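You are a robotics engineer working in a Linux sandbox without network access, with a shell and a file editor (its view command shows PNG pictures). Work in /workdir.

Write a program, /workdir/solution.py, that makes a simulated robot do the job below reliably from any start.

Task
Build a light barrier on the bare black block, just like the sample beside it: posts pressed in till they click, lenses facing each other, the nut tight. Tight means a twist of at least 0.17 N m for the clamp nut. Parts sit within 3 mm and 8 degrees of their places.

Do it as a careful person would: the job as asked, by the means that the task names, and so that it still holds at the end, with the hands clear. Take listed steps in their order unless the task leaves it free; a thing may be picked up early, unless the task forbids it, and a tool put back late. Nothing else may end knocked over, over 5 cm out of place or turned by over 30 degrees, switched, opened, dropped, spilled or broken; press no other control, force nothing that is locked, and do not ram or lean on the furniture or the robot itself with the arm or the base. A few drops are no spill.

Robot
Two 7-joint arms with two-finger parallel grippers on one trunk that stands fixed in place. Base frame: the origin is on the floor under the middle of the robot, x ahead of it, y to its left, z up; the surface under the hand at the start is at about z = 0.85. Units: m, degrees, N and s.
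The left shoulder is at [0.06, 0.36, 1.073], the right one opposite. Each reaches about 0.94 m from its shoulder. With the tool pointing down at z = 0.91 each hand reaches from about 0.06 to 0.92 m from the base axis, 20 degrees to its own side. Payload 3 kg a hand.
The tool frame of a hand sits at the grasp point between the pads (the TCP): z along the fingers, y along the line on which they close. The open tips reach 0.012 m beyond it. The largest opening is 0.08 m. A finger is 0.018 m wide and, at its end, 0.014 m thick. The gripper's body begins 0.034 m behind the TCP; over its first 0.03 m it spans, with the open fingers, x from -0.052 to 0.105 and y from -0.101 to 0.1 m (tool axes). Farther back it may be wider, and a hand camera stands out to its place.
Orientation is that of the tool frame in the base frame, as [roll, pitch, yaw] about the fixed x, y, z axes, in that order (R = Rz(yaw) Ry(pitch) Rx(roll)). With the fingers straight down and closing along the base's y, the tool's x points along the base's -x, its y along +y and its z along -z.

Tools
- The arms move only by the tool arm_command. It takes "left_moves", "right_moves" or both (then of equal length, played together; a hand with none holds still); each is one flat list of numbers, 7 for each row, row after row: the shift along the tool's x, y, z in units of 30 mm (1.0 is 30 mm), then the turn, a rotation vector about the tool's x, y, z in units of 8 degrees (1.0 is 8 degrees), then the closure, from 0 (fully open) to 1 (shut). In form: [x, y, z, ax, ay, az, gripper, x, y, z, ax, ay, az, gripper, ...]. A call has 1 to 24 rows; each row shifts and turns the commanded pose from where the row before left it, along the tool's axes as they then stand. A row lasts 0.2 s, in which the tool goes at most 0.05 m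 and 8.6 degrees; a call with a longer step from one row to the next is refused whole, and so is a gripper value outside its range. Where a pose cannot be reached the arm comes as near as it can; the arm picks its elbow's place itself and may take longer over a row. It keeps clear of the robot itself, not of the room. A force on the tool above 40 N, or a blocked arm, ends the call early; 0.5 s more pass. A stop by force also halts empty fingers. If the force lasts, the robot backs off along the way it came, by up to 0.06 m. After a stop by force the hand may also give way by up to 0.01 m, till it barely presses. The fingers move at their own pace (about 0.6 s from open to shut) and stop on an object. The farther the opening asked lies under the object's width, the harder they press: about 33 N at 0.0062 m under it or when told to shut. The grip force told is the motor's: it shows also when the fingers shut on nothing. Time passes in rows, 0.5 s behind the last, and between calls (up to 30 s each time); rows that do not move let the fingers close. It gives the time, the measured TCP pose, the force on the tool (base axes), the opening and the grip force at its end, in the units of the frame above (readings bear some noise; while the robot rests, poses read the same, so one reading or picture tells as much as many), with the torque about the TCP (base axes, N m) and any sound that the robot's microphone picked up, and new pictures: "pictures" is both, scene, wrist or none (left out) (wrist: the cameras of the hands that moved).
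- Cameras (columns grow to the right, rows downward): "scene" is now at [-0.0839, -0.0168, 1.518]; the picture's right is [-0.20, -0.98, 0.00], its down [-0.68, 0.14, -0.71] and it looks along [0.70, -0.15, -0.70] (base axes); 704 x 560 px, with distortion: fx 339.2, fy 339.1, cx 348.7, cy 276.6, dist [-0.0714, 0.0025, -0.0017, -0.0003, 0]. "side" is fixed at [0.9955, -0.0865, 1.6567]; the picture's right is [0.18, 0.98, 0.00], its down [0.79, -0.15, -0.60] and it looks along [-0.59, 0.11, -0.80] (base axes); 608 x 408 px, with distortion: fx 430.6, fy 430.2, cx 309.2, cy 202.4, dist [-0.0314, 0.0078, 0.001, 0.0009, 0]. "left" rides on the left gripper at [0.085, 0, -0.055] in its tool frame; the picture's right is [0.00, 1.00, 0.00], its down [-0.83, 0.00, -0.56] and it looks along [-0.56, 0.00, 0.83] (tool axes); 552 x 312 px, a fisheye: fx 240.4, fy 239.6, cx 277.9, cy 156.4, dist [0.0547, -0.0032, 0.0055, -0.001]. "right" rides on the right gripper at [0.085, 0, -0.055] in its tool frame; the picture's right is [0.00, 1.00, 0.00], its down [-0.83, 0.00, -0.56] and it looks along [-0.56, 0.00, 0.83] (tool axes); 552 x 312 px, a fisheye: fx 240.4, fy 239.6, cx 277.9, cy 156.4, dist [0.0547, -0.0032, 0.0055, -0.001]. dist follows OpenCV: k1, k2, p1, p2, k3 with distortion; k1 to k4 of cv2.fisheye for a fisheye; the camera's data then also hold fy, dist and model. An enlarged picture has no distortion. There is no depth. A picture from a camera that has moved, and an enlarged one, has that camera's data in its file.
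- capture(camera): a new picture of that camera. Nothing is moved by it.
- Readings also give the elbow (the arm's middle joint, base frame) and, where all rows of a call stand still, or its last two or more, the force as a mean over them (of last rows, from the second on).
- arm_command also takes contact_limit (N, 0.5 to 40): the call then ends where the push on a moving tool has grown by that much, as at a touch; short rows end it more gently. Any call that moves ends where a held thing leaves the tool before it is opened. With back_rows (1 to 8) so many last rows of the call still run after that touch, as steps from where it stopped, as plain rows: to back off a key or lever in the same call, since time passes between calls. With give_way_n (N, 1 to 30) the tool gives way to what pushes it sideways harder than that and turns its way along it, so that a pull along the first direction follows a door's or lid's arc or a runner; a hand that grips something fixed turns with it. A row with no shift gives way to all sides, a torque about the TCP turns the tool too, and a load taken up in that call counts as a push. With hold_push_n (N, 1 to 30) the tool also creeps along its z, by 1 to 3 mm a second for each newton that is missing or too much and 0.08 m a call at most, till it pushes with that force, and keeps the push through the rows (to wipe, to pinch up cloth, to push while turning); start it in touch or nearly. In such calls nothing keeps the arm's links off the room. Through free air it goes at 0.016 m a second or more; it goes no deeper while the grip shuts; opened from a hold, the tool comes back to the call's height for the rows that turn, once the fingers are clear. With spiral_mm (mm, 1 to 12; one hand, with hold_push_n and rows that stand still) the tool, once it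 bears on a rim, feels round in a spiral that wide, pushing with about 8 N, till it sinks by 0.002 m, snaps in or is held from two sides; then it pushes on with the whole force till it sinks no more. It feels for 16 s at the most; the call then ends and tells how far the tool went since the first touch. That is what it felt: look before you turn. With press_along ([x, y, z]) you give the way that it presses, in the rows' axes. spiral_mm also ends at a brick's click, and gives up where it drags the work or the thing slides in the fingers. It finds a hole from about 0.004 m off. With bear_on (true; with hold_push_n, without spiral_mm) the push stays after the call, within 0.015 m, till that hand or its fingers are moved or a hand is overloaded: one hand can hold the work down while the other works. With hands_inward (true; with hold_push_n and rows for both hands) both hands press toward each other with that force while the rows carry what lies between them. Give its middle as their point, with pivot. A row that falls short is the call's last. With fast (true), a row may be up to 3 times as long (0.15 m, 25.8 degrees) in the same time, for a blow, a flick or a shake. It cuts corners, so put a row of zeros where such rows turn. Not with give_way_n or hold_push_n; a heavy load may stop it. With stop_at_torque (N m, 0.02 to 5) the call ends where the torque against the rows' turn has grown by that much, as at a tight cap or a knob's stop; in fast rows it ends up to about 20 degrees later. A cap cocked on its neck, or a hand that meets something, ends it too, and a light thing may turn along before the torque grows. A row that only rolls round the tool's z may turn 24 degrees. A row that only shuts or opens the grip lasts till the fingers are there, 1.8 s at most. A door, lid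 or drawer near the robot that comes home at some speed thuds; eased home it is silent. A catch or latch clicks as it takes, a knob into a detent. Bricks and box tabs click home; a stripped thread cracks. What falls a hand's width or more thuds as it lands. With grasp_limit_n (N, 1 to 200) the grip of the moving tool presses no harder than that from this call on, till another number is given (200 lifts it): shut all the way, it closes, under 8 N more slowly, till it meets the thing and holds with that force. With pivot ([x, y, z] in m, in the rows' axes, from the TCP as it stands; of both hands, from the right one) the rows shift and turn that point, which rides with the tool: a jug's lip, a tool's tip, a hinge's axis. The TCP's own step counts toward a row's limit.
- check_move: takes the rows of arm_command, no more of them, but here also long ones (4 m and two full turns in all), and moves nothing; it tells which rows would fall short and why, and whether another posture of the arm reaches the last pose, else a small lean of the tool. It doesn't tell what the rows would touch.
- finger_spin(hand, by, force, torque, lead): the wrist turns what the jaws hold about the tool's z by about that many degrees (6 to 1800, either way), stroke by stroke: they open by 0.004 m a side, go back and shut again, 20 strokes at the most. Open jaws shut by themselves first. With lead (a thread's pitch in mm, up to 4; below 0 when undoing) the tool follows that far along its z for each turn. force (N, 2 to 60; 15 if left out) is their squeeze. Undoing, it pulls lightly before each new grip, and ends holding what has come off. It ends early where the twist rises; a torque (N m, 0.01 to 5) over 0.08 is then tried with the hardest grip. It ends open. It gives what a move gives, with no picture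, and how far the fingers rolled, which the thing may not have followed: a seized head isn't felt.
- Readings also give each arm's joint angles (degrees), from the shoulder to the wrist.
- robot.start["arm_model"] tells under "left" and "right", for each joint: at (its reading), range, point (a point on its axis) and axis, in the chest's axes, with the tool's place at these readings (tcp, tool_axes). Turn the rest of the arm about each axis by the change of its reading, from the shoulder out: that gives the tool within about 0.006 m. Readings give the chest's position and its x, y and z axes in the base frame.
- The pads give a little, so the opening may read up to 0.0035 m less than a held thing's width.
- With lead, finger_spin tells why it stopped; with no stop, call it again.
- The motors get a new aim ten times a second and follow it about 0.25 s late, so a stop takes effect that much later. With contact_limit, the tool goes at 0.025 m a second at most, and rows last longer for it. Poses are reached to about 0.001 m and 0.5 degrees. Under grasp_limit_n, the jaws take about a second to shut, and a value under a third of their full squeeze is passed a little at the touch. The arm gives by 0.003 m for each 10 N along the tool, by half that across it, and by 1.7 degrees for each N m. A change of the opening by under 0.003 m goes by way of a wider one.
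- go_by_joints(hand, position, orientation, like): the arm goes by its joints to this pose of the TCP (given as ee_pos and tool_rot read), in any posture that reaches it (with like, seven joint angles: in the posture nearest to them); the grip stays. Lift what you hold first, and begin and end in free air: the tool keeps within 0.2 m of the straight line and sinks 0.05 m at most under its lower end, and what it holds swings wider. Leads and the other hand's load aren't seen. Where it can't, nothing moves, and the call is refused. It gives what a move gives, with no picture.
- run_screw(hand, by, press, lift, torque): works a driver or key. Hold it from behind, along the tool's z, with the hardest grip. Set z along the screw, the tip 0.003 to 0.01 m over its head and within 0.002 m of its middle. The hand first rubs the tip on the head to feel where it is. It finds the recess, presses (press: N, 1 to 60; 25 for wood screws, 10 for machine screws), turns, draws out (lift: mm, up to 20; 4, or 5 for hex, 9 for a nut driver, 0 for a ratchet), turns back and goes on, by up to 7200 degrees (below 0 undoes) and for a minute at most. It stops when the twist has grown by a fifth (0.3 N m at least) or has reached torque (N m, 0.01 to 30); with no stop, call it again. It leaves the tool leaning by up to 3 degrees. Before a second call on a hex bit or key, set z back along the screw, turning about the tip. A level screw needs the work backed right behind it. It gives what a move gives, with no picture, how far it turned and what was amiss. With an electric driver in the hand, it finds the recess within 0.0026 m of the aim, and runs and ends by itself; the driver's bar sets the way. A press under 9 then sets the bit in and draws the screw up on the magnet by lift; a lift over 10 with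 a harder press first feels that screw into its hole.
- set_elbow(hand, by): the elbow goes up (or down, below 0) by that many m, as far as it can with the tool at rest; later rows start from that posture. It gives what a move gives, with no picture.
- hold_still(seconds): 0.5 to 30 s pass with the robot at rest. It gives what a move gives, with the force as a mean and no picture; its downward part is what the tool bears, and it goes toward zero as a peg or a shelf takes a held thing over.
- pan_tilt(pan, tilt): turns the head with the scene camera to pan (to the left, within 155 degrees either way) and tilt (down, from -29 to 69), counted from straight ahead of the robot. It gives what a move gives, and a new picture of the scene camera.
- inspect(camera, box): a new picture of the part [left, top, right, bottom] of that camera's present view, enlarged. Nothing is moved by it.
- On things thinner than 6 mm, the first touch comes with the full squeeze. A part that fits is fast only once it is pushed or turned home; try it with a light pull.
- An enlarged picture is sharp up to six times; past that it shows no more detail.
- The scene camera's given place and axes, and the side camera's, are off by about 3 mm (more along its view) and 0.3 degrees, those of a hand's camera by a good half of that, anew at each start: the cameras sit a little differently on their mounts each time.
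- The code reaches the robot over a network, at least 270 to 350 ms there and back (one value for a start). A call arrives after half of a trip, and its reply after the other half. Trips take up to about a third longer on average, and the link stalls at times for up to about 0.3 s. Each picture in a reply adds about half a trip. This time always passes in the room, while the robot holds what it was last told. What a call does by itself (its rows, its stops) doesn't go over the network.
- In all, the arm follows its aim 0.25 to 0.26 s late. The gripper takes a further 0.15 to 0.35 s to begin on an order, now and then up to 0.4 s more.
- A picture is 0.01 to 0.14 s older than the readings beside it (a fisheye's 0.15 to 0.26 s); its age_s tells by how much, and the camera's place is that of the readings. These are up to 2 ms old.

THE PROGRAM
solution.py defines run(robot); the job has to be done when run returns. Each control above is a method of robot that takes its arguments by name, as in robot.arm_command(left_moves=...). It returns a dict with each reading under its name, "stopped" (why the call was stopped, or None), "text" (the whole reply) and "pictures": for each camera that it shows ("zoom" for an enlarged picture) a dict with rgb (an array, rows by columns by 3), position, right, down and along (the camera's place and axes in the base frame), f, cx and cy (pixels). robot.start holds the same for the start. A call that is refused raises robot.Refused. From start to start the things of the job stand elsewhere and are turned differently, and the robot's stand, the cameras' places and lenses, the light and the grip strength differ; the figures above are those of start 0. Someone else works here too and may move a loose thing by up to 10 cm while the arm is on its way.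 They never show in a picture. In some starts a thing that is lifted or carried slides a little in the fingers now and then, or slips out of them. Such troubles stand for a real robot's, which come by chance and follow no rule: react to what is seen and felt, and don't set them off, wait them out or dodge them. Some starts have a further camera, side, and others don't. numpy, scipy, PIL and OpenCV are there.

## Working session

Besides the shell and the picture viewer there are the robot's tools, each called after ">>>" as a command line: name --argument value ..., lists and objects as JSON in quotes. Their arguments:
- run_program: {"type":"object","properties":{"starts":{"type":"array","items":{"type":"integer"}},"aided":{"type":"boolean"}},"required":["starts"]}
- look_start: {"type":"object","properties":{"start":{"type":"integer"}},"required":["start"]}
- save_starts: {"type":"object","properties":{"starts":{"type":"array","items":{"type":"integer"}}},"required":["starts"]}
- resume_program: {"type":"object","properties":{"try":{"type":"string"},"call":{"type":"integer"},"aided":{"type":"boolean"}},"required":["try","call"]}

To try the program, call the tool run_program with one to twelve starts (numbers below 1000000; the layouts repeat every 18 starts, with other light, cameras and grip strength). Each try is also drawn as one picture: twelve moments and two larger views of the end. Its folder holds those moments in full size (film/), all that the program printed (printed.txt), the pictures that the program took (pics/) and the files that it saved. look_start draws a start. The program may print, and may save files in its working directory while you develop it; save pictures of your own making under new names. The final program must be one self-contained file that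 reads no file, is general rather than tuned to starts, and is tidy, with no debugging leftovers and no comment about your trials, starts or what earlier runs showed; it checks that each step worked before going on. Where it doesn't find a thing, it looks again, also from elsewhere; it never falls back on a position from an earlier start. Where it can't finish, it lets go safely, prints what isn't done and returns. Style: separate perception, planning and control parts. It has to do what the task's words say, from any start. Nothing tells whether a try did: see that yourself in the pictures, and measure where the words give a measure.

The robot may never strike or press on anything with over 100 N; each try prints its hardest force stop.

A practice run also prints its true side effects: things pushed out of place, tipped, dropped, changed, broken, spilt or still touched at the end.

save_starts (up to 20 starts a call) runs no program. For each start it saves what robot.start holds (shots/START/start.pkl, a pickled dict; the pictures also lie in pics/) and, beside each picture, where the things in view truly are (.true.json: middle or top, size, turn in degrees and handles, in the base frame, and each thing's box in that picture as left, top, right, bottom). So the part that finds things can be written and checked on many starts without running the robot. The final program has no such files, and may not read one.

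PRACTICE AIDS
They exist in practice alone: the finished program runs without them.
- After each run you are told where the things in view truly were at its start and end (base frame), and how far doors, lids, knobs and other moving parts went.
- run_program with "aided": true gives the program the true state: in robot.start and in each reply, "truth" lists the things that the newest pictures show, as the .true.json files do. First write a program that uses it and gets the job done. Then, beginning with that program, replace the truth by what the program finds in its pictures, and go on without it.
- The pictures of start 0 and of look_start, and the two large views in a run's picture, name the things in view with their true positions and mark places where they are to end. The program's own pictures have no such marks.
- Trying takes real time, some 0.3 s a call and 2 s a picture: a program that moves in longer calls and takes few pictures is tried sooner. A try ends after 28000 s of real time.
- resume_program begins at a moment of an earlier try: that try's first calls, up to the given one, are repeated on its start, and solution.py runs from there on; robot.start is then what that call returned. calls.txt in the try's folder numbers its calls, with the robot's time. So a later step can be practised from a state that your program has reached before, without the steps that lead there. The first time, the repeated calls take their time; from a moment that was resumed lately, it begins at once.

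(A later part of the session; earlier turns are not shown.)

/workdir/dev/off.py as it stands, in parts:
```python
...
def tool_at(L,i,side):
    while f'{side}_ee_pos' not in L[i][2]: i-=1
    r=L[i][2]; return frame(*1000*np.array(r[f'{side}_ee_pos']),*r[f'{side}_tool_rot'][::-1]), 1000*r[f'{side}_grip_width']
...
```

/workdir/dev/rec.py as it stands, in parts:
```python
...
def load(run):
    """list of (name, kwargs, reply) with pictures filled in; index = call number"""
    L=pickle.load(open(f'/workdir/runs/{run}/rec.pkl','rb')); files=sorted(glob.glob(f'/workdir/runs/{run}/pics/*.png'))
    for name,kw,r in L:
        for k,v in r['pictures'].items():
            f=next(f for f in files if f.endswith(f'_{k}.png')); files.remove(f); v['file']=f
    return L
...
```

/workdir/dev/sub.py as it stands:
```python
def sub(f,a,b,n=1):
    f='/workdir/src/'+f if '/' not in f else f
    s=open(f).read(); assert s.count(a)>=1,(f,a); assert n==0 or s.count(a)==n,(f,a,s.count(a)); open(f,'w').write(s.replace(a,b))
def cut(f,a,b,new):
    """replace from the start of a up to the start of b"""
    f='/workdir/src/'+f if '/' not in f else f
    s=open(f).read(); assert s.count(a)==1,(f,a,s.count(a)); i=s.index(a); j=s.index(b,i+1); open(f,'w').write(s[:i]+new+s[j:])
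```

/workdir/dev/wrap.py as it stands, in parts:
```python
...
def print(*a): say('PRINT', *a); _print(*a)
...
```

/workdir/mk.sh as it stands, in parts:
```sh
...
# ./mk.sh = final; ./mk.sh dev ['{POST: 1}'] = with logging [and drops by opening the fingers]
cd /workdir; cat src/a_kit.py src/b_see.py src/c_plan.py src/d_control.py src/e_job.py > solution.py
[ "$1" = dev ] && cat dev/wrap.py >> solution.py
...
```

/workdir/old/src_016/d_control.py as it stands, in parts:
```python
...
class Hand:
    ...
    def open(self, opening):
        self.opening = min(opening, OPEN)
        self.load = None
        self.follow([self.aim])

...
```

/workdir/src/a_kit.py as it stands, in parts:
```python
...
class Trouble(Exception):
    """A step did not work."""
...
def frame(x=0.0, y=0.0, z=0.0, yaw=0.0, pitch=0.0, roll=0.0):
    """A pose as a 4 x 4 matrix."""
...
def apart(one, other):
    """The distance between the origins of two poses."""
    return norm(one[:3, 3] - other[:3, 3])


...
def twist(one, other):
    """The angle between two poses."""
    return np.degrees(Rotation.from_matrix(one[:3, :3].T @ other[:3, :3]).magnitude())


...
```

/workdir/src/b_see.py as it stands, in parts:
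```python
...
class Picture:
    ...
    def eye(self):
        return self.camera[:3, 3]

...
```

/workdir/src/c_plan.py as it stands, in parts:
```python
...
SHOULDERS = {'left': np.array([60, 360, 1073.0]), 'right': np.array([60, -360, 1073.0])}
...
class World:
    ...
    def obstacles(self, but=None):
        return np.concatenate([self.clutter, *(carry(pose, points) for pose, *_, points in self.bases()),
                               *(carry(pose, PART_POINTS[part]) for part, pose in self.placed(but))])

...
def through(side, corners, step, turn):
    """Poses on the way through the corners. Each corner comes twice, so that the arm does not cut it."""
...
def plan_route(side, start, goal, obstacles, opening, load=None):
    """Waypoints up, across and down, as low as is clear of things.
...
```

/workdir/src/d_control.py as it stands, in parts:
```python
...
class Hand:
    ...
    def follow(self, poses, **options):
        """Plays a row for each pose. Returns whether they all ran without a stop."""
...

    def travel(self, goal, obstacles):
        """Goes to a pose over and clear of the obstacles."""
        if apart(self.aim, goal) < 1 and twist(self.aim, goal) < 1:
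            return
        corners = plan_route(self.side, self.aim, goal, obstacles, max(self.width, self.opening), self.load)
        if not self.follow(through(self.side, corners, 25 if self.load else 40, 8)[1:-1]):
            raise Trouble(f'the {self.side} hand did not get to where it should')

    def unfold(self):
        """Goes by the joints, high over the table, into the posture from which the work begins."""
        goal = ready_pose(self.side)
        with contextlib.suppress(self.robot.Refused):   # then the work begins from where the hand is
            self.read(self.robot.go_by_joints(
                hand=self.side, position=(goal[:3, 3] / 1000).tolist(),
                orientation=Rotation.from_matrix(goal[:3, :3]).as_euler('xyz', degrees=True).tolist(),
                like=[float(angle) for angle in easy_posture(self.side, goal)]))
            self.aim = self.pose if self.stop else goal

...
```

```bash
cd /workdir/dev; cat > t_aim2.py <<'EOF'
from off import *
def apply(T,rows):
    for row in np.reshape(rows,(-1,7)):
        S=np.eye(4); S[:3,3]=row[:3]*30; S[:3,:3]=Rotation.from_rotvec(row[3:6]*8,degrees=True).as_matrix(); T=T@S
    return T
E={'joints':[], 'stop':[], 'press':[]}
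for f in sorted(glob.glob('/workdir/runs/0[23]*/rec.pkl')):
    run=f.split('/')[-2]
    if run<'024': continue
    L=pickle.load(open(f,'rb'))
    for side in SHOULDERS:
        k=side+'_moves'; A=tool_at(L,0,side)[0]; since='joints'
        for i,(n,kw,r) in enumerate(L):
            if n=='go_by_joints' and kw['hand']==side:
                since='joints'; A=frame(*1000*np.array(kw['position']),*kw['orientation'][::-1]) 
            if n!='arm_command' or k not in kw: continue
            P=tool_at(L,i,side)[0]; A0=A; A=apply(A,kw[k])
            if r.get('stopped'): since='stop'; A=P
            elif 'hold_push_n' in kw: since='press'; A=P
            elif len(kw)==1 and apart(A0,A)>50 and len(kw[k])<24*7:
                E[since].append((apart(A,P),norm((A-P)[:2,3]),twist(A,P)))
                if apart(A,P)>8: A=P
for k,v in E.items(): print(k,len(v),'\n',np.percentile(v,[50,90,97,99,100],axis=0).T)
EOF
python3 t_aim2.py
```

```text
joints 852 
 [[1.35 2.58 3.41 4.24 6.5 ]
 [0.99 2.18 2.96 3.62 5.19]
 [0.24 0.38 0.46 0.51 0.59]]
stop 454 
 [[1.39 2.69 3.58 4.83 6.5 ]
 [0.99 2.16 2.89 3.77 6.5 ]
 [0.27 0.46 0.54 0.62 0.72]]
press 34 
 [[ 3.36  7.51 13.46 13.55 13.59]
 [ 1.86  5.93 10.49 12.3  13.21]
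 [ 0.54  1.36  1.65  1.86  1.97]]
```

```bash
cd /workdir/dev && python3 - <<'EOF'
from sub import *
cut('d_control.py','''    def travel(self, goal, obstacles):''','''    def unfold(self):''','''    def travel(self, goal, obstacles):
        """Goes to a pose over and clear of the obstacles."""
        if apart(self.aim, goal) < 1 and twist(self.aim, goal) < 1:
            return
        for askew in (0.9, 4):
            corners = plan_route(self.side, self.aim, goal, obstacles, max(self.width, self.opening), self.load)
            if self.follow(through(self.side, corners, 25 if self.load else 40, 8)[1:-1]):
                if twist(self.aim, self.pose) < askew:
                    return
                self.aim = self.pose    # a press can leave the commanded pose a little turned
            if self.stop or self.hindered:
                break
        raise Trouble(f'the {self.side} hand did not get to where it should')

''')
EOF
cd ..; grep -h "out of reach\|falls short\|fell short" runs/*/calls.txt runs/*/log.txt 2>/dev/null | cut -c1-260 | sort | uniq | head; python3 - <<'EOF'
import pickle,glob,re,collections
C=collections.Counter()
for f in glob.glob('/workdir/runs/*/rec.pkl'):
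    for n,kw,r in pickle.load(open(f,'rb')):
        if n=='arm_command':
            for l in r['text'].split('\n'):
                if not re.match(r'(left|right|chest|head)[_ ]|t:|the (left|right) tool went',l): C[re.sub(r'[-\d.]+','#',l)[:170]]+=1
for k,v in C.most_common(30): print(v,k)
EOF
```

```text
486 hardest press of base, trunk or arm so far: # N
486 stops so far: #
468 stops so far: #, the hardest at # N
222 stopped in row # (right hand): it sank and bears again, or is held from two sides; the commanded pose is now the measured one
114 stopped in row # (left hand): it sank and bears again, or is held from two sides; the commanded pose is now the measured one
105 the left wrist leant on something, up to # N
94 stopped in row # (right hand): the torque grew by the amount asked; the commanded pose is now the measured one
85 heard: snap
63 stopped in row # (left hand): the arm was blocked (hand on something outside); the commanded pose is now the measured one
61 stopped in row # (left hand): the torque grew by the amount asked; the commanded pose is now the measured one
34 stopped in row # (left hand): the force on the tool changed by as much as was asked; the commanded pose now lies on the row's line, as far along as the tool got
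20 stopped in row # (right hand): the force on the tool changed by as much as was asked; the commanded pose now lies on the row's line, as far along as the tool got
10 stopped in row # (right hand): the held thing left the tool; the commanded pose is now the measured one
7 stopped in row # (left hand): the arm was blocked; the commanded pose is now the measured one
5 heard: pop
4 heard: thud
3 stopped in row # (left hand): the held thing left the tool; the commanded pose is now the measured one
2 stopped in row # (left hand): the force on the tool passed its limit at # N (the readings are from after the stop); the commanded pose is now the measured one
```

```bash
cd /workdir; python3 - <<'EOF'
import pickle,glob,re,collections
for f in sorted(glob.glob('/workdir/runs/*/rec.pkl')):
    C=collections.Counter()
    for n,kw,r in pickle.load(open(f,'rb')):
        for w in ('leant on','was blocked','heard: pop','passed its limit','changed by as much'):
            if n!='check_move' and w in r.get('text',''): C[w]+=1
    if C: print(f.split('/')[-2],dict(C))
EOF
grep -l "pop" runs/*/log.txt | head; grep -h -B3 -A3 "heard: pop" runs/0[23]*/log.txt | cut -c1-200 | head -40
```

```text
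016_start1 {'changed by as much': 1}
016_start2 {'changed by as much': 2}
016_start3 {'changed by as much': 1}
016_start4 {'changed by as much': 1}
016_start6 {'changed by as much': 2}
016_start8 {'changed by as much': 2}
017_start12 {'passed its limit': 1, 'changed by as much': 1}
017_start13 {'changed by as much': 1}
017_start17 {'changed by as much': 1}
019_start1 {'changed by as much': 3}
019_start4 {'changed by as much': 5}
020_start15 {'changed by as much': 1, 'heard: pop': 1}
020_start16 {'changed by as much': 1}
020_start2 {'changed by as much': 1}
020_start3 {'changed by as much': 1}
020_start4 {'heard: pop': 1}
020_start6 {'changed by as much': 1}
022_start0 {'passed its limit': 1, 'changed by as much': 3}
022_start1 {'changed by as much': 2}
022_start12 {'changed by as much': 10, 'leant on': 105, 'was blocked': 70}
022_start5 {'changed by as much': 3}
022_start8 {'changed by as much': 1}
024_start5 {'changed by as much': 2}
024_start8 {'changed by as much': 3, 'heard: pop': 1}
030_start114 {'changed by as much': 1}
030_start142 {'heard: pop': 1}
030_start25 {'changed by as much': 1}
031_start114 {'changed by as much': 1}
032_start16 {'changed by as much': 1, 'heard: pop': 1}
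032_start6 {'changed by as much': 1}
runs/020_start15/log.txt
runs/020_start4/log.txt
runs/024_start8/log.txt
runs/030_start142/log.txt
runs/032_start16/log.txt
 529.8 #268 examine_load w14.8 true-off [ 0.4 -0.9  0.7] 0.2
 533.0 #270 fit_held red [ 0.3  0.1 -0.4  0.1  0.5 -0.1] 0.83 err [-0.4 -0.3  0.4] 0.1
 533.0 #270 examine_load w14.8 true-off [-0.1 -0.7  0.1] 0.2
 539.5 #271     {'hold_push_n': 6, 'spiral_mm': 2} stopped in row 5 (left hand): it sank and bears again, or is held from two sides; the commanded pose is now the measured one ['heard: pop']
 539.5 #271 press (6, 2) snap False z 80.0
 539.5 #272 fit_held red [ 0.3 -0.1 -0.5  0.   0.5 -0. ] 0.78 err [-0.6 -0.4  0.5] 0.4
 539.5 #272 examine_load w14.8 true-off [-0.2 -0.6  0. ] 0.4
--
 479.6 #264 examine_load w15.0 true-off [-0.5  0.  -0.4] 0.2
 482.2 #266 fit_held red [ 0.1  0.4  0.   0.1  0.3 -0.2] 0.87 err [-0.3  0.6  0.3] 0.3
 482.2 #266 examine_load w15.0 true-off [-0.4  0.2  0.3] 0.4
 489.7 #268     {'hold_push_n': 6, 'spiral_mm': 2} stopped in row 5 (right hand): it sank and bears again, or is held from two sides; the commanded pose is now the measured one ['heard: pop']
 489.7 #268 press (6, 2) snap False z 80.0
 489.7 #269 fit_held red [ 0.1  0.2  0.2  0.1  0.2 -0.1] 0.87 err [ 0.   0.1 -0.2] -0.1 tilt 1
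 489.7 #269 examine_load w15.0 true-off [-0.1 -0.1 -0. ] 0.0 tilt 1
--
 806.8 #385 examine_load w15.1 true-off [ 0.3 -0.  -0.4] 0.0 tilt 1
 809.6 #387 fit_held red [ 2.3  0.1  0.  -0.   4.9  0. ] 0.85 err [ 0.1 -0.1 -0.2] 0.1 tilt 1
 809.6 #387 examine_load w15.1 true-off [ 0.1 -0.1 -0.2] 0.1 tilt 1
 822.6 #393     {'hold_push_n': 6, 'spiral_mm': 2} stopped in row 5 (right hand): it sank and bears again, or is held from two sides; the commanded pose is now the measured one ['heard: pop']
 822.6 #393 press (6, 2) snap False z 81.4
 822.6 #394 fit_held red [ 0.4  0.1 -0.3  0.   1.9 -0.1] 0.78 err [ 0.4 -2.  -0.1] -0.1 tilt 9
 822.6 #394 examine_load w15.1 true-off [ 0.1 -1.2 -0.6] -0.0 tilt 9
--
 514.2 #273 examine_load w15.2 true-off [-0.  -0.2  0.6] -0.6
 517.0 #275 fit_held red [ 0.2  0.1 -0.1  0.   0.3 -0. ] 0.87 err [-0.5  0.2  0.5] -0.6
 517.0 #275 examine_load w15.2 true-off [-0.2  0.2  0.3] -0.6
 525.2 #277     {'hold_push_n': 6, 'spiral_mm': 2} stopped in row 5 (right hand): it sank and bears again, or is held from two sides; the commanded pose is now the measured one ['heard: pop']
 525.2 #277 press (6, 2) snap False z 79.7
 525.2 #278 fit_held red [ 0.2  0.1 -0.8  0.   0.3 -0. ] 0.87 err [-1.  -0.1  0.5] -0.1 tilt 1
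 525.2 #278 examine_load w15.2 true-off [-0.7  0.1 -0.3] -0.1 tilt 1
--
 481.9 #242 examine_load w15.0 true-off [ 0.9  0.7 13.9] 0.2 tilt 1
 484.5 #243     {'contact_limit': 8} stopped in row 4 (right hand): the force on the tool changed by as much as was asked; the commanded pose now lies on the row's line, as far along as t ['heard: sna
 484.5 #243 examine_load w15.0 true-off [0.3 0.5 1. ] 0.0 tilt 1
 486.7 #245     {}  ['heard: pop']
 490.8 #248 insert done
 490.8 #248 mount done
 494.7 #251 search_holder [706.  -76.2] 135 0.81
```

```bash
cd /workdir && ls && wc -l src/*.py && cat mk.sh
```

```text
dev
mk.sh
old
pics
runs
shots
solution.py
src
start0
   246 src/a_kit.py
   713 src/b_see.py
   670 src/c_plan.py
   138 src/d_control.py
   613 src/e_job.py
  2380 total
#!/bin/sh
# ./mk.sh = final; ./mk.sh dev ['{POST: 1}'] = with logging [and drops by opening the fingers]
cd /workdir; cat src/a_kit.py src/b_see.py src/c_plan.py src/d_control.py src/e_job.py > solution.py
[ "$1" = dev ] && cat dev/wrap.py >> solution.py
[ -n "$2" ] && echo "SIMWANTED = $2" >> solution.py
python3 -m py_compile solution.py && wc -l solution.py; rm -rf __pycache__
```

```bash
cd /workdir && cat src/a_kit.py src/d_control.py
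```

```text
"""Builds the light barrier on the bare block after the sample beside it.

The file has five parts: the drawing of the kit, perception, planning, control and the job.
Lengths are in mm and angles in degrees; only the calls to the robot use metres.
"""
import contextlib
import copy
import functools
import itertools
from dataclasses import dataclass, field, replace

import cv2
import numpy as np
from numpy.linalg import inv, norm
from scipy.ndimage import map_coordinates
from scipy.spatial.transform import Rotation


class Trouble(Exception):
    """A step did not work."""


class Hopeless(Exception):
    """A step did not work, and there is no sense in trying it again."""


class NoView(Trouble):
    """A hand cannot get to where it would see a place."""


# ======================================================================================
# Geometry and the drawing of the kit
# ======================================================================================

def frame(x=0.0, y=0.0, z=0.0, yaw=0.0, pitch=0.0, roll=0.0):
    """A pose as a 4 x 4 matrix."""
    pose = np.eye(4)
    if yaw or pitch or roll:
        pose[:3, :3] = Rotation.from_euler('xyz', [roll, pitch, yaw], degrees=True).as_matrix()
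    pose[:3, 3] = x, y, z
    return pose


def frames(places, rotations):
    """Many poses at once."""
    poses = np.tile(np.eye(4), (len(places), 1, 1))
    poses[:, :3, :3], poses[:, :3, 3] = rotations.as_matrix(), places
    return poses


def carry(pose, points):
    """Points given in the frame `pose`, as seen from outside it."""
    return np.asarray(points, float) @ pose[:3, :3].T + pose[:3, 3]


def unit(vector):
    return vector / norm(vector)


def wrap(angle, period=360.0):
    return (angle + period / 2) % period - period / 2


def yaw_of(pose):
    return np.degrees(np.arctan2(pose[1, 0], pose[0, 0]))


def apart(one, other):
    """The distance between the origins of two poses."""
    return norm(one[:3, 3] - other[:3, 3])


def tilt_of(pose):
    """How far a pose's z is from straight up."""
    return np.degrees(np.arccos(np.clip(pose[2, 2], -1, 1)))


def twist(one, other):
    """The angle between two poses."""
    return np.degrees(Rotation.from_matrix(one[:3, :3].T @ other[:3, :3]).magnitude())


def nearest(pose, others):
    """Of several poses, the one that is turned most like this one."""
    return min(others, key=lambda other: twist(pose, other))


def raised(pose, height):
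    return frame(z=height) @ pose


def around(point, radius):
    """The square of the table round a point, as the ranges of x and y."""
    return tuple((at - radius, at + radius) for at in point[:2])


def grid(xs, ys, zs):
    return np.array(list(itertools.product(xs, ys, zs)), float)


def column(x, y, top, length, width, bottom=0.0):
    """An upright box, as its (low, high) corners."""
    return np.array([(x - length / 2, y - width / 2, bottom), (x + length / 2, y + width / 2, top)])


def corners_of(box):
    return grid(*zip(*box))


def edges_of(box):
    return np.array([(one, other) for one, other in itertools.combinations(corners_of(box), 2)
                     if (one != other).sum() == 1])


def bevelled(size, bevel):
    """The corners of a bevelled box that stands on its origin."""
    signs = grid((-1, 1), (-1, 1), (-1, 1))
    half = np.array(size) / 2
    faces = [signs * (half - np.array(bevel) * (np.arange(3) != axis)) for axis in range(3)]
    return np.concatenate(faces) + [0, 0, half[2]]


def ring(x, y, z, radius, count=24):
    angles = np.linspace(0, 2 * np.pi, count, endpoint=False)
    return np.stack([x + radius * np.cos(angles), y + radius * np.sin(angles), np.full(count, z)], 1)


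TABLE = 850.0

# The six ways to lay a box down. The first is upright, the last upside down.
FACES = (frame(), frame(roll=90), frame(roll=-90), frame(pitch=90), frame(pitch=-90), frame(roll=180))


def face_of(pose):
    """The number of the face that is most nearly underneath."""
    return int(np.argmax([face[2, :3] @ pose[2, :3] for face in FACES]))


@dataclass(frozen=True, eq=False)
class Part:
    """A loose part. Its origin is the middle of its underside."""
    name: str
    colour: str
    corners: np.ndarray     # of its body
    period: float           # its outline repeats after this turn
    core: tuple             # the point that the pads should have between them
    nose: np.ndarray        # the corners of a lens, a gland, a hub or a tenon
    marks: tuple = ()       # (pose, radius) of round spots that stand out from a face; z points out of it

    def hull(self):
        return np.concatenate([self.corners, self.nose])

    def coloured(self):
        """The corners of what has its colour. Of the noses, only the nut's hub has."""
        return self.hull if self.colour == 'brass' else self.corners

    def box(self):
        return np.array([self.hull.min(0), self.hull.max(0)])

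    def centre(self):
        """The middle of its body."""
        return (self.corners.min(0) + self.corners.max(0)) / 2

    def middle(self, pose):
        return carry(pose, self.centre)

    def resting(self, pose):
        """This pose, moved up or down till the part touches the table."""
        return raised(pose, TABLE - carry(pose, self.hull)[:, 2].min())

    def laid(self, turn, spot=(0, 0), yaw=0):
        """The pose of the part, turned by `turn` and then by `yaw`, on a spot of the table."""
        return self.resting(frame(*spot[:2], 0, yaw) @ turn @ frame(*-self.centre))

    def levelled(self, pose):
        """The nearest pose in which the part lies flat on the table."""
        face = FACES[face_of(pose)]
        turn = pose @ inv(face)
        yaw = np.degrees(np.arctan2(turn[1, 0] - turn[0, 1], turn[0, 0] + turn[1, 1]))
        return self.laid(face, self.middle(pose), yaw)

    def settled(self, pose):
        """A measured pose, made exact if the part lies flat on the table or on the block."""
        if self.period < 90:    # it is round, so let its y be level
            pose = pose @ frame(yaw=np.degrees(np.arctan2(pose[2, 1], pose[2, 0])))
        flats = [raised(self.levelled(pose), level) for level in (0, BLOCK[1, 2])]
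        return next((flat for flat in flats if twist(flat, pose) < 6 and apart(flat, pose) < 3), pose)

    def look_alikes(self, pose):
        """The poses in which its body has the same outline."""
        turns = range(0, 360, self.period) if self.period >= 90 else (0,)
        return [pose @ frame(*self.centre, yaw=turn, roll=flip) @ frame(*-self.centre)
                for flip in (0, 180) for turn in turns]


def head(name, colour):
    return Part(name, colour, bevelled((16, 16, 20), (0.6, 0.6, 0.7)), 90, (0, 0, 12),
                corners_of(column(11.5, 0, 18, 7, 8, 10)), ((frame(8, 0, 14, pitch=90), 4), (frame(roll=180), 4)))


AMPLIFIER = Part('amplifier', 'yellow', bevelled((40, 27, 18), (1, 1, 1)), 180, (0, 0, 9),
                 corners_of(column(-24.5, 0, 13, 9, 8, 5)),
                 ((frame(-15.5, 8.5, 18), 1.7), (frame(-20, 0, 9, pitch=-90), 4)))
STRAP = Part('clamp strap', 'green', bevelled((63, 18, 9), (1.5, 1.5, 0)), 180, (0, 0, 4.5),
             np.zeros((0, 3)), ((frame(22.5, 0, 9), 4), (frame(22.5, 0, 0, roll=180), 4)))
NUT = Part('clamp nut', 'brass', np.concatenate([ring(0, 0, 5.8, 12), ring(0, 0, 14.9, 12)]), 15, (0, 0, 9),
           ring(0, 0, 0, 7.2), ((frame(z=15), 3.4), (frame(roll=180), 3.4)))
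POST = Part('post', 'clear', corners_of(column(0, 0, 52, 12, 16)), 180, (0, 0, 30),
            corners_of(column(0, 0, 61, 8, 8, 52)))
HEADS = SENDER, RECEIVER = head('sender head', 'red'), head('receiver head', 'blue')
COLOURED_PARTS = (AMPLIFIER, STRAP, NUT, SENDER, RECEIVER)

WORK_AREA = ((190, 960), (-370, 430))
KIT_REACH = 400             # how far from the block a loose part may lie
BLOCK = column(0, 0, 28, 130, 80)
POCKET, STUD, PIN = (-20, -18), (17, -18), (43, -18)
SOCKETS = ((-40, 22), (40, 22))
COLLAR_TOP = 46
RIMS = ((*POCKET, 34, 45.9, 32.85), (*SOCKETS[0], 37, 18.5, 22.5), (*SOCKETS[1], 37, 18.5, 22.5))
BLOCK_FITTINGS = [column(*shape, 28) for shape in (
    *RIMS, (*STUD, COLLAR_TOP, 12, 12), (*PIN, COLLAR_TOP, 12, 12), (*STUD, 68, 6, 6), (*PIN, 57, 6, 6))]
HOLDER = column(0, 0, 8, 90, 44)
HOLDER_SEATS = (frame(-24, 0, 8), frame(24, 0, 8))
HOLDER_RIMS = [(*seat[:2, 3], 20, 20, 24) for seat in HOLDER_SEATS]
HOLDER_FITTINGS = [column(*rim, 8) for rim in HOLDER_RIMS]

# Where the parts belong, in the block's frame. A lens points along its head's x.
AMPLIFIER_SEAT = frame(*POCKET, 28)
STRAP_SEAT = frame(20.5, -18, COLLAR_TOP)
NUT_SEAT = frame(*STUD, 55)
POST_SEATS = tuple(frame(*socket, 28) for socket in SOCKETS)
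HEAD_SEATS = (frame(*SOCKETS[0], 80), frame(*SOCKETS[1], 80, yaw=180))

# The parts and their seats in the order of building. The sample tells which way round the amplifier and the heads go.
DESIGN = ((AMPLIFIER, AMPLIFIER_SEAT), (STRAP, STRAP_SEAT), (NUT, NUT_SEAT),
          *zip((POST, POST), POST_SEATS), *zip(HEADS, HEAD_SEATS))

# How far each part sinks from where it begins to engage. The nut then still has its thread before it.
ENTRY = {AMPLIFIER: 6, STRAP: 22, NUT: 7, POST: 9, SENDER: 9, RECEIVER: 9}
THREAD_LENGTH = 6
NUT_WIDTH = 23.6
NUT_GRIP = 18               # the tool's height above the nut's seat at which the fingertips pass over the pin


# ======================================================================================
# Control
# ======================================================================================

class Hand:
    """One arm with its gripper and its camera."""

    def __init__(self, robot, side):
        self.robot, self.side = robot, side
        self.camera = Camera(robot, side)
        self.snapped = False        # whether a snap has been heard
        self.read(robot.start)
        self.aim = self.pose        # the commanded pose, from which the rows count
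        self.opening = OPEN         # the commanded opening
        self.load = None            # the part in the fingers and its pose in the tool's frame
        self.lost = None            # a part that has slipped out and the pose from which it fell
        self.camera.shift = (self.pose @ CAMERA_MOUNT - Camera.given_pose(self.camera.full_view))[:3, 3]

    def read(self, reply):
        self.pose = frame(*1000 * np.array(reply[f'{self.side}_ee_pos']), *reply[f'{self.side}_tool_rot'][::-1])
        self.width = 1000 * reply[f'{self.side}_grip_width']
        self.cramped = abs(reply[f'{self.side}_joint angles'][2]) > 75
        self.stop = reply.get('stopped') or ''
        self.hindered = any(words in reply.get('text', '') for words in ('leant on', 'was blocked', 'out of reach'))
        self.snapped |= any(sound in str(reply.get('heard')) for sound in ('snap', 'click'))

    def rows(self, poses):
        """The argument of a call that takes the tool through these poses."""
        rows = []
        for before, pose in zip([self.aim, *poses], poses):
            step = inv(before) @ pose
            turn = Rotation.from_matrix(step[:3, :3]).as_rotvec(degrees=True)
            rows += [*step[:3, 3] / 30, *turn / 8, 1 - self.opening / OPEN]
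        return {f'{self.side}_moves': [round(float(value), 5) for value in rows]}

    def can_reach(self, corners):
        """Whether the arm can go through these poses, as the robot judges it."""
        poses = [self.aim]
        for corner in corners:
            poses += between(self.side, poses[-1], corner, 120, 35)
        return 'fall short' not in self.robot.check_move(**self.rows(poses[1:25]))['text']

    def follow(self, poses, **options):
        """Plays a row for each pose. Returns whether they all ran without a stop."""
        for first in range(0, len(poses), 24):
            start, stretch = self.pose, poses[first:first + 24]
            reply = self.robot.arm_command(**self.rows(stretch), **options)
            self.read(reply)
            halted = self.stop or apart(stretch[-1], self.pose) > 8 or twist(stretch[-1], self.pose) > 4
            self.aim = self.pose if halted or 'hold_push_n' in options else stretch[-1]
            fell_here = 'left the tool' in self.stop
            if self.load and (fell_here or self.width < 4):
                part, held = self.load
                self.load, self.lost = None, (part, (self.pose if fell_here else start) @ held)
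                raise Trouble(f'the {part.name} slipped out of the fingers')
            if halted:
                return False
        return True

    def travel(self, goal, obstacles):
        """Goes to a pose over and clear of the obstacles."""
        if apart(self.aim, goal) < 1 and twist(self.aim, goal) < 1:
            return
        for askew in (0.9, 4):
            corners = plan_route(self.side, self.aim, goal, obstacles, max(self.width, self.opening), self.load)
            if self.follow(through(self.side, corners, 25 if self.load else 40, 8)[1:-1]):
                if twist(self.aim, self.pose) < askew:
                    return
                self.aim = self.pose    # a press can leave the commanded pose a little turned
            if self.stop or self.hindered:
                break
        raise Trouble(f'the {self.side} hand did not get to where it should')

    def unfold(self):
        """Goes by the joints, high over the table, into the posture from which the work begins."""
        goal = ready_pose(self.side)
        with contextlib.suppress(self.robot.Refused):   # then the work begins from where the hand is
            self.read(self.robot.go_by_joints(
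                hand=self.side, position=(goal[:3, 3] / 1000).tolist(),
                orientation=Rotation.from_matrix(goal[:3, :3]).as_euler('xyz', degrees=True).tolist(),
                like=[float(angle) for angle in easy_posture(self.side, goal)]))
            self.aim = self.pose if self.stop else goal

    def feel_to(self, goal):
        """Goes straight to a pose, feeling its way. Returns whether it got there without a touch."""
        return self.follow(between(self.side, self.aim, goal, 5), contact_limit=8)

    def settle(self, goal, tolerance):
        """Works off the error that friction leaves in the joints."""
        for _ in range(5):
            miss = goal[:3, 3] - self.pose[:3, 3]
            askew = twist(goal, self.pose) > 0.6
            if norm(miss * [1, 1, 0.5]) < tolerance and not askew:
                return
            aim = frame(*miss) @ self.aim
            if askew:
                aim[:3, :3] = goal[:3, :3] @ self.pose[:3, :3].T @ aim[:3, :3]
            self.follow(between(self.side, self.aim, aim, 5))

    def shut(self, force=200):
        self.opening = 0
        self.follow([self.aim], grasp_limit_n=force)

    def release(self, room=FINGER_ROOM):
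        self.opening, self.load = min(self.width + room, OPEN), None
        self.follow([self.aim])

    def withdraw(self):
        """Draws the open fingers off a part."""
        self.follow(between(self.side, self.aim, backed_off(self.aim, 35), 15))

    def press(self, force, spiral=None, shift=None):
        """Presses straight down, on request feeling round for a hole or moving sideways."""
        options = {'spiral_mm': spiral} if spiral else {}
        poses = [self.aim] * 5 if shift is None else between(self.side, self.aim, frame(*shift) @ self.aim, 3.5)
        self.follow(poses, hold_push_n=force, press_along=[float(-up) for up in self.aim[2, :3]], **options)

    def roll(self, angle, step, **options):
        """Turns clockwise about the fingers."""
        angles = np.linspace(0, angle, int(np.ceil(abs(angle) / step)) + 1)[1:]
        self.follow([self.aim @ frame(yaw=angle) for angle in angles], **options)

    def twist_against(self, torque, angle, step):
        """Turns clockwise by up to `angle`. Returns whether it met the torque."""
        self.roll(angle, step, stop_at_torque=torque)
        return 'torque' in self.stop

    def look(self, point, radius):
        return self.camera.close_up(carry(inv(self.pose @ CAMERA_MOUNT), point), radius)

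    def bodies(self):
        """The corners of what hides things from the hand's camera: the fingers and their load."""
        bodies = [carry(self.pose, corners_of(box)) for box in hand_boxes(self.width)[:4]]
        if self.load and self.load[0] is not POST:
            bodies.append(carry(self.pose @ self.load[1], corners_of(self.load[0].box)))
        return bodies
```

```bash
cd /workdir && cat src/e_job.py | head -330
```

```text
# ======================================================================================
# The job
# ======================================================================================

ATTEMPTS = 10
TORQUES = 3 * [0.28] + 2 * [0.25] + 5 * [0.22]    # N m: well above what is asked, and less if the pads slip


class Scout:
    """Moves the cameras about, and keeps the world up to date with what they see."""

    def __init__(self, robot, hands):
        self.robot, self.hands = robot, hands
        self.world = World()
        self.scene = Camera(robot, 'scene')
        self.fixed_cameras = [self.scene] + [Camera(robot, name) for name in robot.start['pictures'] if name == 'side']
        self.calibrated = []
        self.busy = None

    def park(self):
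        for hand in self.hands.values():
            if apart(hand.aim, parking_pose(hand.side)) > 10:
                hand.travel(parking_pose(hand.side), self.world.obstacles())
        self.busy = None

    def call(self, side):
        """Returns a hand, with its arm in an easy posture and the other arm out of the way."""
        hand = self.hands[side]
        if side != self.busy or hand.cramped:
            self.park()
            hand.unfold()
            self.busy = side
        return hand

    def side_costs(self):
        """What it costs to use each hand: changing hands takes time."""
        return {side: int(side != self.busy) for side in self.calibrated or self.hands}

    def hand_for(self, point):
        costs = self.side_costs()
        return self.call(min(costs, key=lambda side: costs[side] + max(norm(point - SHOULDERS[side]) - 700, 0) / 30))

    def look(self, hand, point, radius, but=None):
        """A picture from where the hand is. The part at the pose `but` does not count as being in the way."""
        picture = hand.look(point, radius)
        picture.hidden = picture.cover(hand.bodies() + self.world.opaque_parts(but), 3)
        return picture

    def look_from(self, hand, tool, point, radius, but=None):
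        hand.travel(tool, self.world.obstacles())
        if hand.opening < OPEN and not hand.load:
            hand.release(OPEN)
        return self.look(hand, point, radius, but)

    def view(self, hand, point, heading, height, radius):
        """A picture of a point from above, looking as nearly along `heading` as the arm can."""
        return self.look_from(hand, plan_look(hand.side, point, heading, height, self.world.obstacles()), point, radius)

    def fresh_view(self, point, earlier, height, radius, but=None):
        """A picture of a point from another side than the `earlier` ones."""
        hand = self.hand_for(point)
        tool = plan_fresh_look(hand.side, hand.aim, point, height, self.world.obstacles(), earlier[-3:])
        return self.look_from(hand, tool, point, radius, but)

    def sight(self, picture, part, near, reach, ruled_out=NOWHERE):
        world = self.world
        return find_part(picture, part, near, reach, (world.block, world.sample), world.rivals(part), ruled_out)

    # ---- The whole table ----

    def clear_view(self):
        self.park()
        self.scene.full_view = self.robot.pan_tilt(pan=0, tilt=49)['pictures']['scene']

    def overviews(self):
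        """Pictures of the table, each from a new place or of a new piece of it."""
        self.clear_view()
        for camera in self.fixed_cameras:
            for area in [WORK_AREA] + quarters(WORK_AREA):
                yield camera.overview(area)
        pictures = []
        for area in 3 * quarters(WORK_AREA if self.world.block is None else around(self.world.block[:3, 3], 260)):
            of_this_area = pictures[len(pictures) % 4::4]
            pictures.append(self.fresh_view(np.append(np.mean(area, 1), TABLE), of_this_area, 220, 220))
            yield pictures[-1]

    def find_base(self, name, search, taken):
        """The pose at which the overviews show a base best, away from the controller and the `taken` poses."""
        avoid = [*self.world.controller(), *(pose[:3, 3] for pose in taken)]
        finds = []
        for picture in self.overviews():
            finds.append(search(picture, WORK_AREA, avoid))
            pose, score = max(finds, key=lambda find: find[1])
            if score > 0.5 and len(finds) > len(quarters(WORK_AREA)):
                return pose
        raise Trouble(f'the {name} is nowhere to be seen')

    def survey(self, parts, ruled_out=NOWHERE):
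        """Looks over the table till these coloured parts are all found."""
        world = self.world
        ruled_out = np.concatenate([ruled_out, world.controller()])
        for picture in self.overviews():
            for part in parts:
                if part not in world.loose:
                    sighting = self.sight(picture, part, world.block[:3, 3], KIT_REACH, ruled_out)
                    world.loose.update({part: sighting.pose} if sighting else {})
            missing = [part.name for part in parts if part not in world.loose]
            if not missing:
                return
        raise Trouble(f'the {missing[0]} is nowhere to be seen')

    def get_bearings(self):
        """Finds the controller, the sample and the block, and calibrates the cameras on the block."""
        world = self.world
        overview = next(self.overviews())
        world.clutter = find_controller(overview)
        world.sample = self.find_base('sample', search_sample, [])
        false_leads = []
        for _ in range(3):
            world.block = self.find_base('block', search_block, [world.sample, *false_leads])
            from_afar = fit_block([overview], world.block).pose
            self.calibrated = [side for side in ('right', 'left') if self.calibrate(self.call(side))]
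            if self.calibrated:
                if apart(from_afar, world.block) < 25:
                    self.scene.shift += (world.block - from_afar)[:3, 3]
                return
            false_leads.append(from_afar)
        raise Trouble('the block does not show clearly')

    def take_stock(self):
        """Finds the rest of the kit, the cables and the bare table."""
        world = self.world
        world.holder = self.find_base('post holder', search_holder, [world.sample, world.block])
        self.survey(COLOURED_PARTS)
        overview = next(self.overviews())
        known = world.opaque_parts() + [carry(pose, corners_of(body)) for pose, body, *_ in world.bases()]
        world.clutter = np.concatenate([find_controller(overview), find_cables(overview, known)])
        world.bare_table = find_bare_table(overview, [carry(pose, part.hull) for part, pose in world.loose.items()])

    # ---- The block, the sample and the holder ----

    def block_views(self, hand, reach):
        """Yields (picture, fit) for views from several sides in which the block shows clearly."""
        world = self.world
        for wind, height in ((-85, 95), (5, 75), (95, 115), (45, 100), (-45, 120), (-125, 85)):
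            middle = carry(world.block, (0, 0, 35))
            try:
                picture = self.view(hand, middle, heading_at(hand.side, middle, wind), height + reach - 40, reach + 50)
            except NoView:
                continue
            fit = locate_block(picture, around(middle, reach), [world.sample[:3, 3]], world.mounted)
            if fit.share > 0.58 and fit.matched > 35:
                world.block = fit.pose
                yield picture, fit

    def calibrate(self, hand):
        """Finds how the hand's camera sits, from three views of the block at rest. Returns whether that worked."""
        world = self.world
        for least_share in (0.75, 0.7, 0.55, 0.4):
            before = world.block
            views = list(itertools.islice(self.block_views(hand, 40), 3))
            if len(views) == 3 and all(apart(fit.pose, before) < 15 for _, fit in views):
                pictures = [picture for picture, _ in views]
                mount = fit_camera_mount(pictures, [fit.pose for _, fit in views])
                if mount.share > least_share:
                    hand.camera.correction = hand.camera.correction @ mount.pose
                    for picture in pictures:
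                        picture.camera = picture.camera @ mount.pose
                    world.block = fit_block(pictures, world.block).pose
                    return True
            elif not self.follow_block(hand):
                break
        return False

    def follow_block(self, hand):
        """Searches for the block round its last place. Returns whether it is there."""
        return next(self.block_views(hand, 120), None) is not None

    def examine_block(self, hand):
        """Measures the block from where the hand is, or searches for it if it is not where it was."""
        world = self.world
        middle = carry(world.block, (0, 0, 35))
        sight = (hand.pose @ CAMERA_MOUNT)[:3, 3] - middle
        if sight[2] < 0.45 * norm(sight):   # too flat a view to go by
            return
        fit = fit_block([self.look(hand, middle, 80)], world.block, (3, 2, 1.2, 0.7))
        if fit.share < 0.35:
            if not self.follow_block(hand):
                raise Trouble('the block is not where it was')
        elif fit.matched >= 25:
            world.block = fit.pose

    def examine_sample(self):
        """Reads from the sample what is to be built."""
        world = self.world
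        middle = carry(world.sample, (0, 0, 70))
        for turn in (90, 40, 140, 0, 180):
            picture = self.view(self.hand_for(middle), middle, yaw_of(world.sample) + turn, 90, 100)
            picture.hidden[:] = 0
            reading = read_sample(picture, search_sample(picture, around(middle, 30))[0])
            if reading:
                world.sample, world.design = reading
                return
        raise Trouble('the sample does not show clearly')

    def examine_holder(self):
        """Measures the holder. If it is not where it should be, it is searched for."""
        world = self.world
        expected, false_leads = world.holder, []
        while not self.measure_holder(expected):
            if len(false_leads) == 3:
                world.holder = expected
                raise Trouble('the post holder does not show clearly')
            world.holder = self.find_base('post holder', search_holder, [world.sample, world.block, *false_leads])
            false_leads.append(world.holder)

    def measure_holder(self, expected):
        """Looks at the holder from up to three sides. Returns whether it has shown clearly."""
        world = self.world
        middle, pictures = carry(world.holder, (0, 0, 10)), []
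        with contextlib.suppress(NoView):
            for _ in range(3):
                pictures.append(self.fresh_view(middle, pictures, 110, 80))
                rough, score = search_holder(pictures[-1], around(middle, 30))
                fit = fit_holder(pictures[-1], nearest(expected, (rough, rough @ frame(yaw=180))))
                if score > 0.45 and fit.share > 0.35:
                    world.holder = fit.pose
                    return True
        return False

    # ---- The loose parts ----

    def sources_of(self, part):
        """The exact poses at which such a part can be had."""
        world = self.world
        if part is not POST:
            return [self.examine_part(part)]
        if POST in world.loose:
            return [self.examine_post()]
        self.examine_holder()
        return [world.holder @ seat for seat in world.stocked]

    def examine_part(self, part):
        """The exact pose of a coloured part. If it is not where it should be, it is searched for."""
        world = self.world
        ruled_out = NOWHERE
        for _ in range(4):
            if part not in world.loose:
                self.survey([part], ruled_out)
            if self.measure_part(part):
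                return world.loose[part]
            ruled_out = np.vstack([ruled_out, part.middle(world.loose.pop(part))])
        raise Trouble(f'the {part.name} does not show clearly')

    def measure_part(self, part):
        """Looks at a coloured part from several sides. Returns whether it has become clear how it lies."""
        world = self.world
        pictures, sightings, misses = [], [], 0
        while len(pictures) < 8 and misses < 2:
            middle = part.middle(world.loose[part])
            height, radius = (75, 60) if sightings else (115, 100)
            pictures.append(self.fresh_view(middle, pictures, height, radius, world.loose[part]))
            sighting = self.sight(pictures[-1], part, middle, radius)
            misses = 0 if sighting else misses + 1
            if sighting:
                sightings = sightings[-2:] + [sighting]
                fit = locate_part(sightings, part) if len(sightings) > 1 else None
                agreed = fit is not None and fit.share > 0.8 - 0.045 * len(pictures)
                pose = orient_part([seen.picture for seen in sightings], part, fit.pose) if agreed else None
                world.loose[part] = pose if pose is not None else fit.pose if agreed else sighting.pose
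                self.note_neighbours(pictures[-1], part, middle)
                if pose is not None:
                    return True
        return False

    def note_neighbours(self, picture, part, near):
        """Brings the poses of the other coloured parts in a picture up to date."""
        world = self.world
        picture = copy.copy(picture)
        picture.hidden = np.zeros_like(picture.hidden)
        for other in [other for other in world.loose if other not in (part, POST)]:
            sighting = self.sight(picture, other, near, 130)
            fit = sighting and fit_part([picture], other, sighting.pose)
            if fit and fit.share > (0.45 if apart(fit.pose, world.loose[other]) > 10 else 0.7):
                world.loose[other] = fit.pose

    def examine_post(self):
        """Finds a post that is out of the holder, first where it should be and then round about."""
        world = self.world
        for place in search_places(world, np.append(POST.middle(world.loose[POST])[:2], TABLE + 25)):
            with contextlib.suppress(NoView):
                pose, score = self.seek_post(place, 110, 100, 100)
                for _ in range(3):
                    if score < POST_MAY_SHOW:
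                        break
                    place = POST.middle(pose)
                    pose, score = self.seek_post(place, 85, 60, 20)
                    if norm(POST.middle(pose) - place) < 15:
                        if score > POST_SHOWS:
                            world.loose[POST] = POST.settled(pose)
                            return world.loose[POST]
                        break
        raise Hopeless('a post is nowhere to be seen')

    def seek_post(self, near, height, radius, reach):
        """The best pose for a post in views of a place from all round, and how clearly it shows."""
        world = self.world
        pictures = []
        for _ in range(4):
            pictures.append(self.fresh_view(near, pictures, height, radius))
            self.note_neighbours(pictures[-1], POST, near)
        for picture in pictures:
            hide_other_lines(picture, near, world.solids(but=world.loose[POST]),
                             [(world.block, BLOCK), (world.holder, HOLDER)])
        return locate_post(pictures, near, reach)

    def recheck(self, hand, part, source):
        """The pose of a part that the hand is about to take, if it has not been moved."""
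        world = self.world
        if part not in world.loose:
            fit = fit_holder(self.look(hand, carry(world.holder, (0, 0, 10)), 60), world.holder)
            if fit.share < 0.25 or fit.share > 0.6 and apart(fit.pose, world.holder) > 4:
                raise Trouble('the post holder is not where it was')
            if fit.share > 0.6:
                source, world.holder = fit.pose @ inv(world.holder) @ source, fit.pose
        elif part is not POST:
            fit = fit_part([hand.look(part.middle(source), 45)], part, source)
            if fit.share < 0.35 or apart(fit.pose, source) > 4:
```

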